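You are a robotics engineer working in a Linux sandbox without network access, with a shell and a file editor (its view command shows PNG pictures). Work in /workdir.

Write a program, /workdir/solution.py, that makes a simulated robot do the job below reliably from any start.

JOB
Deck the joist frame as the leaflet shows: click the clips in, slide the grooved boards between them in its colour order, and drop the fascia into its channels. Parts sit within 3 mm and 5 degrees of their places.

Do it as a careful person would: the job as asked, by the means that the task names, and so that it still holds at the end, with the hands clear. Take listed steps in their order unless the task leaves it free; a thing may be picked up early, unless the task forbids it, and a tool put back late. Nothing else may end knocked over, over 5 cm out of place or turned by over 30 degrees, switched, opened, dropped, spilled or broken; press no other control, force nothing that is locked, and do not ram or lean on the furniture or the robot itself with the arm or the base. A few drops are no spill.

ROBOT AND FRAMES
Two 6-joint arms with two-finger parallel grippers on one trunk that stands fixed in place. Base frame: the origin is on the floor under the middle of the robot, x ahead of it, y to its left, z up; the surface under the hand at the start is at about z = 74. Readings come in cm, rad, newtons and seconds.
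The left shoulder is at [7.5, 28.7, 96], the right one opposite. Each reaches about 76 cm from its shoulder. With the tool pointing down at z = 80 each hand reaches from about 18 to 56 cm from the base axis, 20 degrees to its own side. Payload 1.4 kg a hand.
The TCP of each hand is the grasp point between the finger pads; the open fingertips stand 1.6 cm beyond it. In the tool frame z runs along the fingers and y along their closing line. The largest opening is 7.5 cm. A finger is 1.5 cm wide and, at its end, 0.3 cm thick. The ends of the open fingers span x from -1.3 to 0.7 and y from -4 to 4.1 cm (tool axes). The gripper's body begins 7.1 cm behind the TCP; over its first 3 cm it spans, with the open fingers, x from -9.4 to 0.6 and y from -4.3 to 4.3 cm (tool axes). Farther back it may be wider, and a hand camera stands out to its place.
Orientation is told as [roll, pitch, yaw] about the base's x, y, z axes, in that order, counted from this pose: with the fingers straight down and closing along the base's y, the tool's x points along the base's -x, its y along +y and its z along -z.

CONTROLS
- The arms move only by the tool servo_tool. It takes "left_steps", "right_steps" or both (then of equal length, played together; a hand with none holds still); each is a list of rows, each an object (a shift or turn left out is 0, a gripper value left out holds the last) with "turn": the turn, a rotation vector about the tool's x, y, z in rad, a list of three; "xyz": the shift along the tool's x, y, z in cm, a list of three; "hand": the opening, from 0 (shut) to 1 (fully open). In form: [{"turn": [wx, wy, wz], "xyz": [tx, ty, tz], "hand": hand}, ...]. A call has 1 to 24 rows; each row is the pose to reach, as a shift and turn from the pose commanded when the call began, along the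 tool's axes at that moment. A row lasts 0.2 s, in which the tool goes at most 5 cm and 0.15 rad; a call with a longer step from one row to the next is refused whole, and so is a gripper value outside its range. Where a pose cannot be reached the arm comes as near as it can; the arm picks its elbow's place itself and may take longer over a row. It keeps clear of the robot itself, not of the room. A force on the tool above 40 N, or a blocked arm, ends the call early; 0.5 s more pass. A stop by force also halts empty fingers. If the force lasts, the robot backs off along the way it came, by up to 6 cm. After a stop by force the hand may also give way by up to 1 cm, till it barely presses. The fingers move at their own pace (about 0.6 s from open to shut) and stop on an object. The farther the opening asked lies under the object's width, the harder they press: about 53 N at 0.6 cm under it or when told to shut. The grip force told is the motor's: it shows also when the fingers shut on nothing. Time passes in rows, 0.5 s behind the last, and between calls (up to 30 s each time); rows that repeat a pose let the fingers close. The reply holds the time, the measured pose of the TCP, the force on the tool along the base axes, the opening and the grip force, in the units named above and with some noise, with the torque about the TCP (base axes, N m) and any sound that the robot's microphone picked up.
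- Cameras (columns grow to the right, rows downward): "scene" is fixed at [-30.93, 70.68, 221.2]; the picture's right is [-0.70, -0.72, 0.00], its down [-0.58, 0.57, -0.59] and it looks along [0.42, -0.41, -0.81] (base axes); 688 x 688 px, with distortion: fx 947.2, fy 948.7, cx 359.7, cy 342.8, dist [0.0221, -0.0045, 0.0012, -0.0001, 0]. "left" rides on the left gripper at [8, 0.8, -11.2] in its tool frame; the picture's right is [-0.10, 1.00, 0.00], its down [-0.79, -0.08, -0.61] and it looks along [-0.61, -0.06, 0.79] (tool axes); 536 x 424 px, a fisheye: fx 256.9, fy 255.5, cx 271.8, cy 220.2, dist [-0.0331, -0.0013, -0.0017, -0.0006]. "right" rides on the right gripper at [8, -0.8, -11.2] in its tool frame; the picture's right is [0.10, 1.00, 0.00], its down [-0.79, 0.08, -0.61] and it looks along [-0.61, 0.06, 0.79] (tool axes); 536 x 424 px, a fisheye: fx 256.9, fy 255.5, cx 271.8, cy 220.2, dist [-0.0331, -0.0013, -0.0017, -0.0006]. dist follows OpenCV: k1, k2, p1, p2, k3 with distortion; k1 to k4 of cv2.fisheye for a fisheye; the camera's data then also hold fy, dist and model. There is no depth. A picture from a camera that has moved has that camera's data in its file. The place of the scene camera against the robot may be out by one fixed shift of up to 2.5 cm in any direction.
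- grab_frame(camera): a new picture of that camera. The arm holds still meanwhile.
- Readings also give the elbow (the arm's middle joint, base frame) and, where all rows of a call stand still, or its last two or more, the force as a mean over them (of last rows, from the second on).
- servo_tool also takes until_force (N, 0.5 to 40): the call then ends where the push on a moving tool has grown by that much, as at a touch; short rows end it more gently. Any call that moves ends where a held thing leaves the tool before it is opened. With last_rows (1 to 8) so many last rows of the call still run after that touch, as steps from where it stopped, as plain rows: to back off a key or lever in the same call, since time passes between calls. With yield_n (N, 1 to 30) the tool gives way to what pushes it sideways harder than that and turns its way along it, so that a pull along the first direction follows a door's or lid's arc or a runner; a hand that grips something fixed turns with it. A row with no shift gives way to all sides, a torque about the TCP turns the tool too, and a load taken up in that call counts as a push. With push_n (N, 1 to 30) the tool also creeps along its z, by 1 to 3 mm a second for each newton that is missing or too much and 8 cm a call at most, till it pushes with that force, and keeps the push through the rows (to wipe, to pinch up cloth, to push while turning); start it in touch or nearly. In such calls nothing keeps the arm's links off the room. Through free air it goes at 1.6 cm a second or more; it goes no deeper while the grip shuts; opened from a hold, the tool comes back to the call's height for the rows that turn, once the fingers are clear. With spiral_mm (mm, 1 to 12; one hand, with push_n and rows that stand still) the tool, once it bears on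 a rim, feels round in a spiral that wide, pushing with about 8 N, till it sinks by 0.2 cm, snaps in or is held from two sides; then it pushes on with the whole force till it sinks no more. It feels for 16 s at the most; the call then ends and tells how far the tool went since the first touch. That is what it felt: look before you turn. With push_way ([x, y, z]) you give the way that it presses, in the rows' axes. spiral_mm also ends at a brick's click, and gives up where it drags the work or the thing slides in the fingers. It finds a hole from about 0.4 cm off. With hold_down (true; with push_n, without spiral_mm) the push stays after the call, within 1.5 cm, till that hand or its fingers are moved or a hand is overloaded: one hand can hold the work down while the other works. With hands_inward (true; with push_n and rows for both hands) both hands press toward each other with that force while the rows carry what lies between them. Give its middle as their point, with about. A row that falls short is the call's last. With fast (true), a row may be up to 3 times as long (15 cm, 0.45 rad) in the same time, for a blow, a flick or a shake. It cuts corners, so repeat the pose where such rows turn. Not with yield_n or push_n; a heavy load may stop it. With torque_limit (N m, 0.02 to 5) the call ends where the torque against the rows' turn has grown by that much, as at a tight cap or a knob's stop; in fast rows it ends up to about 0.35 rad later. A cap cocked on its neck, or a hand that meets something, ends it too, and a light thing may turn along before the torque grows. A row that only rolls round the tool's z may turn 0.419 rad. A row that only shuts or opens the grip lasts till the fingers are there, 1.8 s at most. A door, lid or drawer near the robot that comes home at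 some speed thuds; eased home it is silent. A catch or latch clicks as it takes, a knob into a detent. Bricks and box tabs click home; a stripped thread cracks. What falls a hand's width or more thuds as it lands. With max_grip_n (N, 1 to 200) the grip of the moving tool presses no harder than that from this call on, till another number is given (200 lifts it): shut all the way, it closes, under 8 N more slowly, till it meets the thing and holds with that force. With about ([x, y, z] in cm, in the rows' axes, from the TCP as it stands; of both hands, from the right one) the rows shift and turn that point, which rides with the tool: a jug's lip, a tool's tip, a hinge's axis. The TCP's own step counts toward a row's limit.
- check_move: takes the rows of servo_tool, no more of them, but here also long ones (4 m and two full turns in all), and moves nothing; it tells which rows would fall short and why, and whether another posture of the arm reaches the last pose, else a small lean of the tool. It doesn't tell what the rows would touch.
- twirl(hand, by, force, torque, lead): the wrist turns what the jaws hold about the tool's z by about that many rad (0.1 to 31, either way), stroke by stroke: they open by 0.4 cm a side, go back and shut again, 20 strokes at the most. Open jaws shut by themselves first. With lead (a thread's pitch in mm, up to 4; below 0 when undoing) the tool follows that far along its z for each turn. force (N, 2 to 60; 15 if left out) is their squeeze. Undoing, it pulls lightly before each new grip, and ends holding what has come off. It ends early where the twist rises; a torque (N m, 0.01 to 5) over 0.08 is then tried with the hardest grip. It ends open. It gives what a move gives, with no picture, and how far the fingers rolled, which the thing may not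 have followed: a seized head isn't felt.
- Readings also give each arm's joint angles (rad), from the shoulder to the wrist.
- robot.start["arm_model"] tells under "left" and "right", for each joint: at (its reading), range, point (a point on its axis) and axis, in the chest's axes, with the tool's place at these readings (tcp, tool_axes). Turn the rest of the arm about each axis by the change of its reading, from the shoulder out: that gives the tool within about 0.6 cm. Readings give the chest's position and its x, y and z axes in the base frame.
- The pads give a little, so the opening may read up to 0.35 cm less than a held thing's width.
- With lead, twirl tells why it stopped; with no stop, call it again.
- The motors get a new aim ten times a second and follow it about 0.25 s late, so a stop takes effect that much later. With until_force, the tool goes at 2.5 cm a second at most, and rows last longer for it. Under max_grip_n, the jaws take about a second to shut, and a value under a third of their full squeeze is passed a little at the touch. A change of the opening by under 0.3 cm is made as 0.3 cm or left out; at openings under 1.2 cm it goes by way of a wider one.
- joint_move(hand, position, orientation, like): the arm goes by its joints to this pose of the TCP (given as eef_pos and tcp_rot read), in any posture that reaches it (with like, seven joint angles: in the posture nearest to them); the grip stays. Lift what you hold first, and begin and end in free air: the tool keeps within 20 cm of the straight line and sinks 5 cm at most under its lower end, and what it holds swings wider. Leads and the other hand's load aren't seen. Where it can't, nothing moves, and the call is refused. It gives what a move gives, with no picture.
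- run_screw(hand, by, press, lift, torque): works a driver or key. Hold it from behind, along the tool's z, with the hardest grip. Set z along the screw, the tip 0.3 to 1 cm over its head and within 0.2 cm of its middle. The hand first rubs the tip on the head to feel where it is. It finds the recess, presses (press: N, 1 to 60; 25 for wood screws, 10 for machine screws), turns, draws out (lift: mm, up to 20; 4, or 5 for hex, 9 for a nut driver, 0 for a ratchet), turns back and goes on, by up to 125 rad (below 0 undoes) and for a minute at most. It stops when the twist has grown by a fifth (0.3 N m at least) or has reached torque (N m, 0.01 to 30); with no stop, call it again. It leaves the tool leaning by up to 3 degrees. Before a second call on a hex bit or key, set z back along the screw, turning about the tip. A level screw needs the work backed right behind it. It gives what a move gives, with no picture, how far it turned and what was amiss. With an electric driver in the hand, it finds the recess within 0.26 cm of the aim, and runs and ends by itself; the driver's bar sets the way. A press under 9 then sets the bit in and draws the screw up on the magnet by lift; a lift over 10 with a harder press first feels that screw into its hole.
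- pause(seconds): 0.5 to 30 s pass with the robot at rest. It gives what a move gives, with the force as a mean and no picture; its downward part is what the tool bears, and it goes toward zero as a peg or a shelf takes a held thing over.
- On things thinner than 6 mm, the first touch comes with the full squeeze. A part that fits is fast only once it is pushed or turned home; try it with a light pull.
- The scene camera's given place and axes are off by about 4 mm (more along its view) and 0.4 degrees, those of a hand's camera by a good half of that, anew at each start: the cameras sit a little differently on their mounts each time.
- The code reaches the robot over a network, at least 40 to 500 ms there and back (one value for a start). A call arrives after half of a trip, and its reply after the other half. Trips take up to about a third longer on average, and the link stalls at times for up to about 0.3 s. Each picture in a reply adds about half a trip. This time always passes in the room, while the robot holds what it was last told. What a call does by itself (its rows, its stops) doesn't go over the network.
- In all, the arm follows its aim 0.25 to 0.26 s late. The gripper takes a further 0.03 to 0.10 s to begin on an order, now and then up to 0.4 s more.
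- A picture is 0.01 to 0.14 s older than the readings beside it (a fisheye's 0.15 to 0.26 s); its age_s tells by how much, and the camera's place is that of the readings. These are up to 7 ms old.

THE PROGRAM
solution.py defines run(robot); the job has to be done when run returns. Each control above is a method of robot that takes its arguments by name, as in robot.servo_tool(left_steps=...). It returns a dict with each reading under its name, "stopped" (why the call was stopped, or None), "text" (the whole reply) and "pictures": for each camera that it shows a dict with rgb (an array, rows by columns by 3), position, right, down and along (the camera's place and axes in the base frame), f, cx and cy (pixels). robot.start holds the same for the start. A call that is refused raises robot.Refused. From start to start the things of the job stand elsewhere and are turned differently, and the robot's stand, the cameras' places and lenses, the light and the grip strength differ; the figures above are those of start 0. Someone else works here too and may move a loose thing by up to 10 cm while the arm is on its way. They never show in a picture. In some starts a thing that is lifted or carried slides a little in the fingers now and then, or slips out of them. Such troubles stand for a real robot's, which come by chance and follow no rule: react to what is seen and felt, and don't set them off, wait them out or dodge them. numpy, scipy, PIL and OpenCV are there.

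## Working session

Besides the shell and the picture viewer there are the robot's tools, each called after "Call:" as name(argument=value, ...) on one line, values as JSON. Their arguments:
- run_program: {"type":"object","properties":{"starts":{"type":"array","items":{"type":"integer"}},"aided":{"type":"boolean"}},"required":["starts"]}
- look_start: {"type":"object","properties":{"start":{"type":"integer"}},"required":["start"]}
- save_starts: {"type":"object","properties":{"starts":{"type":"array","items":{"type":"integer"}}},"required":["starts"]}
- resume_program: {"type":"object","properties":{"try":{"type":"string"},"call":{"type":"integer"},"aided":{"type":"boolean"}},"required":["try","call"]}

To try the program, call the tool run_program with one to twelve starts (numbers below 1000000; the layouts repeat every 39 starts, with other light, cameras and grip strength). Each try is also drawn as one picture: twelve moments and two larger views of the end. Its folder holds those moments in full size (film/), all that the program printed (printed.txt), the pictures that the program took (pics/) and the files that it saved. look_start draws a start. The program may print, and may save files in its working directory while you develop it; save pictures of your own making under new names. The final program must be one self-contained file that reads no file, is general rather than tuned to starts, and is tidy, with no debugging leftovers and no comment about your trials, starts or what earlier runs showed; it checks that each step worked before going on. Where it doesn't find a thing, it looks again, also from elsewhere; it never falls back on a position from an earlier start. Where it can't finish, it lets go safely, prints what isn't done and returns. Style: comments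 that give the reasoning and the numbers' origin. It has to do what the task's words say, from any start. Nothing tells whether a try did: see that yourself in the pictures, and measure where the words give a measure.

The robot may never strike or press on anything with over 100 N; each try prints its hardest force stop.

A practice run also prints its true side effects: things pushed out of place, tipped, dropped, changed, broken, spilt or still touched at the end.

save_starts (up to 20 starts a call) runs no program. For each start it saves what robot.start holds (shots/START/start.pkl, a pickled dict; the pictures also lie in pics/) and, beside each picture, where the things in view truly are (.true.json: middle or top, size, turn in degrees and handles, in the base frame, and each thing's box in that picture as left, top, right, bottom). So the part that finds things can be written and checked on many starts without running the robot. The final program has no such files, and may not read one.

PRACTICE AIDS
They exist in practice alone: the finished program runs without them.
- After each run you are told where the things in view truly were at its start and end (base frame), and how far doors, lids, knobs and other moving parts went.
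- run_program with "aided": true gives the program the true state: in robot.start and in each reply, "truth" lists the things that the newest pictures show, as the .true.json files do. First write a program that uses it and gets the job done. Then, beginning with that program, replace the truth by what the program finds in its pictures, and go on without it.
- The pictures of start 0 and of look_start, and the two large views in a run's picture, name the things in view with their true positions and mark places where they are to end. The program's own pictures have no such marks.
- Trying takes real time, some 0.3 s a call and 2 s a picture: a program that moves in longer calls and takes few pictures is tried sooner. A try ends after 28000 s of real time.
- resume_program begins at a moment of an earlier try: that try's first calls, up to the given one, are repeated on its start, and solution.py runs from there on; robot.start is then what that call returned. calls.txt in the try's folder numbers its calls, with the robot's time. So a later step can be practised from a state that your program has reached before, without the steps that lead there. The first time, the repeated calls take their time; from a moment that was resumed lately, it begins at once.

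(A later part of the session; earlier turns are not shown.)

Call:
run_program(starts=[80,85,3,47,57,66,78,70], aided=true)

```text
start 80: the program ran to its end; ended at 742 s after 402 calls; force stops 0; side effects: none; picture: runs/040_start80/film.png
truly, at the start (base frame, cm): grey grooved board middle [52.5, 23.2, 75.2], turned -91.0 degrees; beige grooved board middle [56.6, 33.4, 75.2], turned -80.0 degrees; red grooved board middle [30.3, 19.3, 75.2], turned -166.0 degrees; white fascia board middle [28.1, -19.4, 77.7], turned -83.0 degrees; black deck clip middle [39.2, -25.2, 76.6], turned -78.0 degrees; black deck clip middle [39.9, -28.9, 76.6], turned -78.0 degrees; black deck clip middle [40.7, -32.7, 76.6], turned -78.0 degrees; black deck clip middle [41.5, -36.4, 76.6], turned -78.0 degrees; black deck clip middle [44.1, -24.2, 76.6], turned -78.0 degrees; black deck clip middle [44.8, -27.9, 76.6], turned -78.0 degrees; black deck clip middle [45.6, -31.7, 76.6], turned -78.0 degrees; black deck clip middle [46.4, -35.4, 76.6], turned -78.0 degrees; clip holder middle [42.8, -30.3, 75.0], turned -78.0 degrees
truly, at the end (base frame, cm): grey grooved board middle [48.2, 6.4, 80.2], turned -90.0 degrees; beige grooved board middle [48.2, 0.0, 80.2], turned -90.0 degrees; red grooved board middle [48.2, -6.4, 80.2], turned -90.0 degrees; white fascia board middle [38.7, 0.0, 77.7], turned -90.0 degrees; black deck clip middle [53.2, -3.2, 79.6], turned -90.0 degrees; black deck clip middle [53.2, -9.6, 79.6], turned -90.0 degrees; black deck clip middle [53.2, 3.2, 79.6], turned -90.0 degrees; black deck clip middle [53.2, 9.6, 79.6], turned -91.0 degrees; black deck clip middle [43.2, 9.6, 79.6], turned -90.0 degrees;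 black deck clip middle [43.2, 3.2, 79.6], turned -90.0 degrees; black deck clip middle [43.2, -3.2, 79.6], turned -90.0 degrees; black deck clip middle [43.2, -9.6, 79.6], turned -90.0 degrees; clip holder middle [42.4, -30.3, 75.0], turned -78.0 degrees; orange border piece middle [42.2, 48.9, 75.1], turned -1.0 degrees; brown border piece middle [42.2, 55.5, 75.1], turned 1.0 degrees; orange border piece middle [58.2, 48.9, 75.1], turned -1.0 degrees
! rim
! rim
! rim
! push again 4.695048280543357
! guide in 4.695048280543357 0.23567580661400955
! []
 122 pics 639s

start 85: the program ran to its end; ended at 1311 s after 642 calls; force stops 1, the hardest at 40 N; side effects: none; picture: runs/040_start85/film.png
truly, at the start (base frame, cm): grey grooved board middle [64.2, 30.3, 75.2], turned -96.0 degrees; beige grooved board middle [53.3, 44.6, 75.2], turned 33.0 degrees; red grooved board middle [32.0, 35.9, 75.2], turned 8.0 degrees; white fascia board middle [36.0, -9.5, 77.7], turned -85.0 degrees; black deck clip middle [48.8, -14.7, 76.6], turned -95.0 degrees; black deck clip middle [48.5, -18.5, 76.6], turned -95.0 degrees; black deck clip middle [48.2, -22.3, 76.6], turned -95.0 degrees; black deck clip middle [47.9, -26.1, 76.6], turned -95.0 degrees; black deck clip middle [53.8, -15.1, 76.6], turned -95.0 degrees; black deck clip middle [53.5, -18.9, 76.6], turned -95.0 degrees; black deck clip middle [53.2, -22.7, 76.6], turned -95.0 degrees; black deck clip middle [52.9, -26.5, 76.6], turned -95.0 degrees; folded blue t-shirt middle [44.8, -55.2, 77.1], turned -89.0 degrees; folded blue t-shirt middle [45.1, -54.8, 75.0], turned -91.0 degrees; clip holder middle [50.9, -20.6, 75.0], turned -95.0 degrees
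truly, at the end (base frame, cm): grey grooved board middle [53.2, 16.4, 80.2], turned -90.0 degrees; beige grooved board middle [53.2, 10.0, 80.2], turned 90.0 degrees; red grooved board middle [53.3, 3.6, 80.2], turned -90.0 degrees; white fascia board middle [43.8, 10.0, 77.7], turned -90.0 degrees; black deck clip middle [58.2, 19.6, 79.6], turned -90.0 degrees; black deck clip middle [58.2, 0.4, 79.6], turned -90.0 degrees; black deck clip middle [48.2, 19.6, 79.6], turned -90.0 degrees; black deck clip middle [48.2, 13.2, 79.6], turned -90.0 degrees; black deck clip middle [48.2, 6.8, 79.6], turned -88.0 degrees; black deck clip middle [48.2, 0.4, 79.6], turned -90.0 degrees; clip holder middle [50.1, -20.4, 75.0], turned -93.0 degrees; folded blue t-shirt middle [44.8, -55.2, 77.1], turned -89.0 degrees; folded blue t-shirt middle [45.1, -54.8, 75.0], turned -91.0 degrees; orange border piece middle [47.2, 58.9, 75.1], turned -1.0 degrees
! rim
! 201.1 220.8 the right arm does not reach that far
! rim
! rim
! 542.2 569.4 the right arm does not reach that far
! back out beige board [-6.08 -0.18 -0.71]
! 882.6 ['heard: pop']
! back out beige board [ 3.69 -0.32  0.63]
! 895.4 843.1 a clip has come unclicked
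! back out beige board [-6.28 -0.1  -0.75]
! push again 0.15833630957590472
! []
 190 pics 985s

start 3: the program ran to its end; ended at 612 s after 353 calls; force stops 0; side effects: none; picture: runs/040_start3/film.png
truly, at the start (base frame, cm): grey grooved board middle [47.0, 27.7, 75.2], turned -82.0 degrees; beige grooved board middle [51.9, 38.5, 75.2], turned -93.0 degrees; red grooved board middle [25.1, 28.2, 75.2], turned -22.0 degrees; white fascia board middle [23.6, -23.0, 77.7], turned -80.0 degrees; black deck clip middle [33.1, -13.5, 76.6], turned -86.0 degrees; black deck clip middle [33.3, -17.2, 76.6], turned -86.0 degrees; black deck clip middle [33.6, -21.0, 76.6], turned -86.0 degrees; black deck clip middle [33.9, -24.8, 76.6], turned -86.0 degrees; black deck clip middle [38.1, -13.1, 76.6], turned -86.0 degrees; black deck clip middle [38.3, -16.9, 76.6], turned -86.0 degrees; black deck clip middle [38.6, -20.7, 76.6], turned -86.0 degrees; black deck clip middle [38.9, -24.5, 76.6], turned -86.0 degrees; clip holder middle [36.0, -19.0, 75.0], turned -86.0 degrees; deck leaflet middle [67.2, -4.3, 87.3], turned -89.0 degrees
truly, at the end (base frame, cm): grey grooved board middle [43.3, 11.3, 80.2], turned -90.0 degrees; beige grooved board middle [43.2, 5.0, 80.2], turned -90.0 degrees; red grooved board middle [43.2, -1.4, 80.2], turned 90.0 degrees; white fascia board middle [33.7, 5.0, 77.7], turned 90.0 degrees; black deck clip middle [48.2, 14.6, 79.6], turned -90.0 degrees; black deck clip middle [38.2, -4.6, 79.6], turned -91.0 degrees; black deck clip middle [48.2, 8.2, 79.6], turned -90.0 degrees; black deck clip middle [38.2, 8.2, 79.6], turned -90.0 degrees; black deck clip middle [48.2, -4.6, 79.6],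 turned -91.0 degrees; black deck clip middle [38.2, 14.6, 79.6], turned -90.0 degrees; black deck clip middle [38.2, 1.8, 79.6], turned -90.0 degrees; clip holder middle [35.6, -18.9, 75.0], turned -86.0 degrees; orange border piece middle [37.2, 53.9, 75.1], turned -1.0 degrees; folded blue t-shirt middle [34.7, -60.2, 77.1], turned -89.0 degrees; folded blue t-shirt middle [35.0, -59.8, 75.0], turned -91.0 degrees; brown border piece middle [37.2, 60.5, 75.1], turned 1.0 degrees
! rim
! []
 106 pics 548s

start 47: the program ran to its end; ended at 946 s after 428 calls; force stops 0; side effects: none; picture: runs/040_start47/film.png
truly, at the start (base frame, cm): grey grooved board middle [60.9, 27.0, 75.2], turned -79.0 degrees; beige grooved board middle [57.8, 39.8, 75.2], turned -91.0 degrees; red grooved board middle [38.9, 31.4, 75.2], turned 140.0 degrees; white fascia board middle [35.5, -16.6, 77.7], turned -109.0 degrees; black deck clip middle [45.3, -18.3, 76.6], turned -88.0 degrees; black deck clip middle [45.4, -22.1, 76.6], turned -88.0 degrees; black deck clip middle [45.5, -25.9, 76.6], turned -88.0 degrees; black deck clip middle [45.6, -29.7, 76.6], turned -88.0 degrees; black deck clip middle [50.3, -18.2, 76.6], turned -88.0 degrees; black deck clip middle [50.4, -22.0, 76.6], turned -88.0 degrees; black deck clip middle [50.5, -25.8, 76.6], turned -88.0 degrees; black deck clip middle [50.6, -29.6, 76.6], turned -88.0 degrees; folded blue t-shirt middle [44.8, -60.2, 77.1], turned -89.0 degrees; folded blue t-shirt middle [45.1, -59.8, 75.0], turned -91.0 degrees; clip holder middle [48.0, -24.0, 75.0], turned -88.0 degrees
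truly, at the end (base frame, cm): grey grooved board middle [53.2, 11.4, 80.2], turned -90.0 degrees; beige grooved board middle [53.3, 5.0, 80.2], turned -90.0 degrees; red grooved board middle [53.3, -1.4, 80.2], turned 90.0 degrees; white fascia board middle [43.8, 5.0, 77.7], turned -90.0 degrees; black deck clip middle [58.2, 14.6, 79.6], turned -90.0 degrees; black deck clip middle [58.2, 8.2, 79.6], turned -90.0 degrees; black deck clip middle [58.2, -4.6, 79.6], turned -90.0 degrees; black deck clip middle [48.2, 14.6, 79.6], turned -90.0 degrees; black deck clip middle [48.2, 8.2, 79.6], turned -91.0 degrees; black deck clip middle [48.2, 1.8, 79.6], turned -90.0 degrees; black deck clip middle [48.2, -4.6, 79.6], turned -90.0 degrees; black deck clip middle [58.2, 1.8, 79.6], turned -91.0 degrees; clip holder middle [47.2, -23.8, 75.0], turned -88.0 degrees; orange border piece middle [47.2, 53.9, 75.1], turned -1.0 degrees; folded blue t-shirt middle [44.8, -60.2, 77.1], turned -89.0 degrees; folded blue t-shirt middle [45.1, -59.8, 75.0], turned -91.0 degrees
! []
 128 pics 727s

start 57: the program ran to its end; ended at 853 s after 399 calls; force stops 0; side effects: none; picture: runs/040_start57/film.png
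truly, at the start (base frame, cm): grey grooved board middle [55.5, 20.1, 75.2], turned -81.0 degrees; beige grooved board middle [64.0, 32.7, 75.2], turned 82.0 degrees; red grooved board middle [34.6, 24.2, 75.2], turned -25.0 degrees; white fascia board middle [29.5, -27.8, 77.7], turned -91.0 degrees; black deck clip middle [47.8, -20.2, 76.6], turned -81.0 degrees; black deck clip middle [48.4, -23.9, 76.6], turned -81.0 degrees; black deck clip middle [49.1, -27.7, 76.6], turned -81.0 degrees; black deck clip middle [49.7, -31.4, 76.6], turned -81.0 degrees; black deck clip middle [52.8, -19.3, 76.6], turned -81.0 degrees; black deck clip middle [53.4, -23.1, 76.6], turned -81.0 degrees; black deck clip middle [54.0, -26.8, 76.6], turned -81.0 degrees; black deck clip middle [54.6, -30.6, 76.6], turned -81.0 degrees; folded blue t-shirt middle [44.7, -65.2, 77.1], turned -89.0 degrees; folded blue t-shirt middle [45.0, -64.8, 75.0], turned -91.0 degrees; clip holder middle [51.2, -25.4, 75.0], turned -81.0 degrees
truly, at the end (base frame, cm): grey grooved board middle [53.2, 6.4, 80.2], turned -90.0 degrees; beige grooved board middle [53.3, 0.0, 80.2], turned 90.0 degrees; red grooved board middle [53.3, -6.4, 80.2], turned -90.0 degrees; white fascia board middle [43.7, -0.1, 77.7], turned 90.0 degrees; black deck clip middle [58.2, 9.6, 79.6], turned -90.0 degrees; black deck clip middle [58.2, -3.2, 79.6], turned -91.0 degrees; black deck clip middle [58.2, -9.6, 79.6], turned -91.0 degrees; black deck clip middle [58.2, 3.2, 79.6], turned -91.0 degrees; black deck clip middle [48.2, 9.6, 79.6], turned -91.0 degrees; black deck clip middle [48.2, 3.2, 79.6], turned -91.0 degrees; black deck clip middle [48.2, -3.2, 79.6], turned -90.0 degrees; black deck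 clip middle [48.2, -9.6, 79.6], turned -91.0 degrees; clip holder middle [50.5, -25.6, 75.0], turned -80.0 degrees; orange border piece middle [47.2, 48.9, 75.1], turned -1.0 degrees; brown border piece middle [47.2, 55.5, 75.1], turned 1.0 degrees
! back out grey board [-6.1  -0.01 -0.72]
! back out beige board [-6.05 -0.23 -0.59]
! guide in 4.776382409742853 0.23521182242555885
! push again 0.3056156106802259
! []
 117 pics 659s

start 66: the program ran to its end; ended at 779 s after 436 calls; force stops 0; side effects: none; picture: runs/040_start66/film.png
truly, at the start (base frame, cm): grey grooved board middle [58.7, 26.5, 75.2], turned -94.0 degrees; beige grooved board middle [60.8, 36.8, 75.2], turned 91.0 degrees; red grooved board middle [38.5, 34.8, 75.2], turned -37.0 degrees; white fascia board middle [36.8, -16.2, 77.7], turned -95.0 degrees; black deck clip middle [51.6, -15.6, 76.6], turned -110.0 degrees; black deck clip middle [50.3, -19.2, 76.6], turned -110.0 degrees; black deck clip middle [49.1, -22.8, 76.6], turned -110.0 degrees; black deck clip middle [47.8, -26.3, 76.6], turned -110.0 degrees; black deck clip middle [56.3, -17.3, 76.6], turned -110.0 degrees; black deck clip middle [55.1, -20.9, 76.6], turned -110.0 degrees; black deck clip middle [53.8, -24.4, 76.6], turned -110.0 degrees; black deck clip middle [52.5, -28.0, 76.6], turned -110.0 degrees; folded blue t-shirt middle [44.8, -60.2, 77.1], turned -89.0 degrees; folded blue t-shirt middle [45.1, -59.8, 75.0], turned -91.0 degrees; clip holder middle [52.1, -21.8, 75.0], turned -110.0 degrees
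truly, at the end (base frame, cm): grey grooved board middle [53.3, 11.4, 80.2], turned -90.0 degrees; beige grooved board middle [53.3, 5.0, 80.2], turned 90.0 degrees; red grooved board middle [53.3, -1.4, 80.2], turned -90.0 degrees; white fascia board middle [43.7, 5.0, 77.7], turned -90.0 degrees; black deck clip middle [58.2, 14.6, 79.6], turned -90.0 degrees; black deck clip middle [58.2, -4.6, 79.6], turned -90.0 degrees; black deck clip middle [48.2, 14.6, 79.6], turned -90.0 degrees; black deck clip middle [58.2, 8.2, 79.6], turned -90.0 degrees; black deck clip middle [58.2, 1.8, 79.6], turned -90.0 degrees; black deck clip middle [48.2, 8.2, 79.6], turned -90.0 degrees; black deck clip middle [48.2, 1.8, 79.6], turned -90.0 degrees; black deck clip middle [48.2, -4.6, 79.6], turned -90.0 degrees; clip holder middle [51.3, -21.9, 75.0], turned -109.0 degrees; orange border piece middle [47.2, 53.9, 75.1], turned -1.0 degrees; folded blue t-shirt middle [44.8, -60.2, 77.1], turned -89.0 degrees; folded blue t-shirt middle [45.1, -59.8, 75.0], turned -91.0 degrees
! rim
! push again 0.2113712480157961
! []
 131 pics 644s

start 78: the program ran to its end; ended at 924 s after 504 calls; force stops 0; side effects: none; picture: runs/040_start78/film.png
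truly, at the start (base frame, cm): grey grooved board middle [67.3, 26.1, 75.2], turned -98.0 degrees; beige grooved board middle [59.8, 37.1, 75.2], turned -91.0 degrees; red grooved board middle [35.6, 23.8, 75.2], turned 30.0 degrees; white fascia board middle [32.8, -18.5, 77.7], turned -101.0 degrees; black deck clip middle [41.6, -18.4, 76.6], turned -83.0 degrees; black deck clip middle [42.0, -22.1, 76.6], turned -83.0 degrees; black deck clip middle [42.4, -25.9, 76.6], turned -83.0 degrees; black deck clip middle [42.8, -29.7, 76.6], turned -83.0 degrees; black deck clip middle [46.5, -17.8, 76.6], turned -83.0 degrees; black deck clip middle [46.9, -21.6, 76.6], turned -83.0 degrees; black deck clip middle [47.4, -25.4, 76.6], turned -83.0 degrees; black deck clip middle [47.8, -29.1, 76.6], turned -83.0 degrees; folded blue t-shirt middle [44.8, -60.2, 77.1], turned -89.0 degrees; folded blue t-shirt middle [45.1, -59.8, 75.0], turned -91.0 degrees; clip holder middle [44.7, -23.7, 75.0], turned -83.0 degrees
truly, at the end (base frame, cm): grey grooved board middle [53.3, 11.5, 80.2], turned -90.0 degrees; beige grooved board middle [53.3, 5.0, 80.2], turned -90.0 degrees; red grooved board middle [53.3, -1.4, 80.2], turned 90.0 degrees; white fascia board middle [43.7, 5.0, 77.7], turned -90.0 degrees; black deck clip middle [58.2, 14.6, 79.6], turned -89.0 degrees; black deck clip middle [58.2, 8.2, 79.6], turned -90.0 degrees; black deck clip middle [58.2, 1.8, 79.6], turned -91.0 degrees; black deck clip middle [58.2, -4.6, 79.6], turned -90.0 degrees; black deck clip middle [48.2, 14.6, 79.6], turned -90.0 degrees; black deck clip middle [48.2, 8.2, 79.6], turned -90.0 degrees; black deck clip middle [48.2, 1.8, 79.6], turned -90.0 degrees; black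 deck clip middle [48.2, -4.6, 79.6], turned -90.0 degrees; clip holder middle [44.0, -24.1, 75.0], turned -83.0 degrees; orange border piece middle [47.2, 53.9, 75.1], turned -1.0 degrees; folded blue t-shirt middle [44.8, -60.2, 77.1], turned -89.0 degrees; folded blue t-shirt middle [45.1, -59.8, 75.0], turned -91.0 degrees
! rim
! rim
! 537.3 529.9 the grey board is not where it was
! back out beige board [-6.13 -0.03 -0.35]
! 771.3 760.4 what the left hand held has slipped out
! []
 152 pics 751s

start 70: the program ran to its end; ended at 977 s after 524 calls; force stops 0; side effects: none; picture: runs/040_start70/film.png
truly, at the start (base frame, cm): grey grooved board middle [48.4, 31.8, 75.2], turned -101.0 degrees; beige grooved board middle [49.3, 42.2, 75.2], turned -96.0 degrees; red grooved board middle [28.5, 37.9, 75.2], turned 17.0 degrees; white fascia board middle [26.3, -8.3, 77.7], turned -60.0 degrees; black deck clip middle [48.1, -12.5, 76.6], turned -105.0 degrees; black deck clip middle [47.1, -16.2, 76.6], turned -105.0 degrees; black deck clip middle [46.2, -19.9, 76.6], turned -105.0 degrees; black deck clip middle [45.2, -23.6, 76.6], turned -105.0 degrees; black deck clip middle [52.9, -13.8, 76.6], turned -105.0 degrees; black deck clip middle [52.0, -17.5, 76.6], turned -105.0 degrees; black deck clip middle [51.0, -21.1, 76.6], turned -105.0 degrees; black deck clip middle [50.0, -24.8, 76.6], turned -105.0 degrees; folded blue t-shirt middle [34.8, -55.2, 77.1], turned -89.0 degrees; folded blue t-shirt middle [35.1, -54.8, 75.0], turned -91.0 degrees; deck leaflet middle [68.6, 13.8, 87.3], turned -91.0 degrees; clip holder middle [49.1, -18.7, 75.0], turned -105.0 degrees
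truly, at the end (base frame, cm): grey grooved board middle [43.2, 16.4, 80.2], turned -90.0 degrees; beige grooved board middle [43.2, 10.0, 80.2], turned -89.0 degrees; red grooved board middle [43.3, 3.7, 80.2], turned 90.0 degrees; white fascia board middle [33.7, 10.0, 77.7], turned 90.0 degrees; black deck clip middle [48.2, 19.6, 79.6], turned -90.0 degrees; black deck clip middle [48.2, 6.8, 79.6], turned -90.0 degrees; black deck clip middle [48.2, 0.4, 79.6], turned -90.0 degrees; black deck clip middle [38.2, 19.6, 79.6], turned -90.0 degrees; black deck clip middle [48.2, 13.2, 79.6], turned -89.0 degrees; black deck clip middle [38.2, 13.2, 79.6], turned -90.0 degrees; black deck clip middle [38.2, 6.8, 79.6], turned -90.0 degrees; black deck clip middle [38.2, 0.4, 79.6], turned -90.0 degrees; clip holder middle [48.3, -18.5, 75.0], turned -103.0 degrees; folded blue t-shirt middle [34.8, -55.2, 77.1], turned -89.0 degrees; folded blue t-shirt middle [35.1, -54.8, 75.0], turned -91.0 degrees; orange border piece middle [37.2, 58.9, 75.1], turned -1.0 degrees
! back out red board [ 0.92 -0.98  1.41]
! 848.7 726.6 the fascia does not enter its channels
! []
 170 pics 821s
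```

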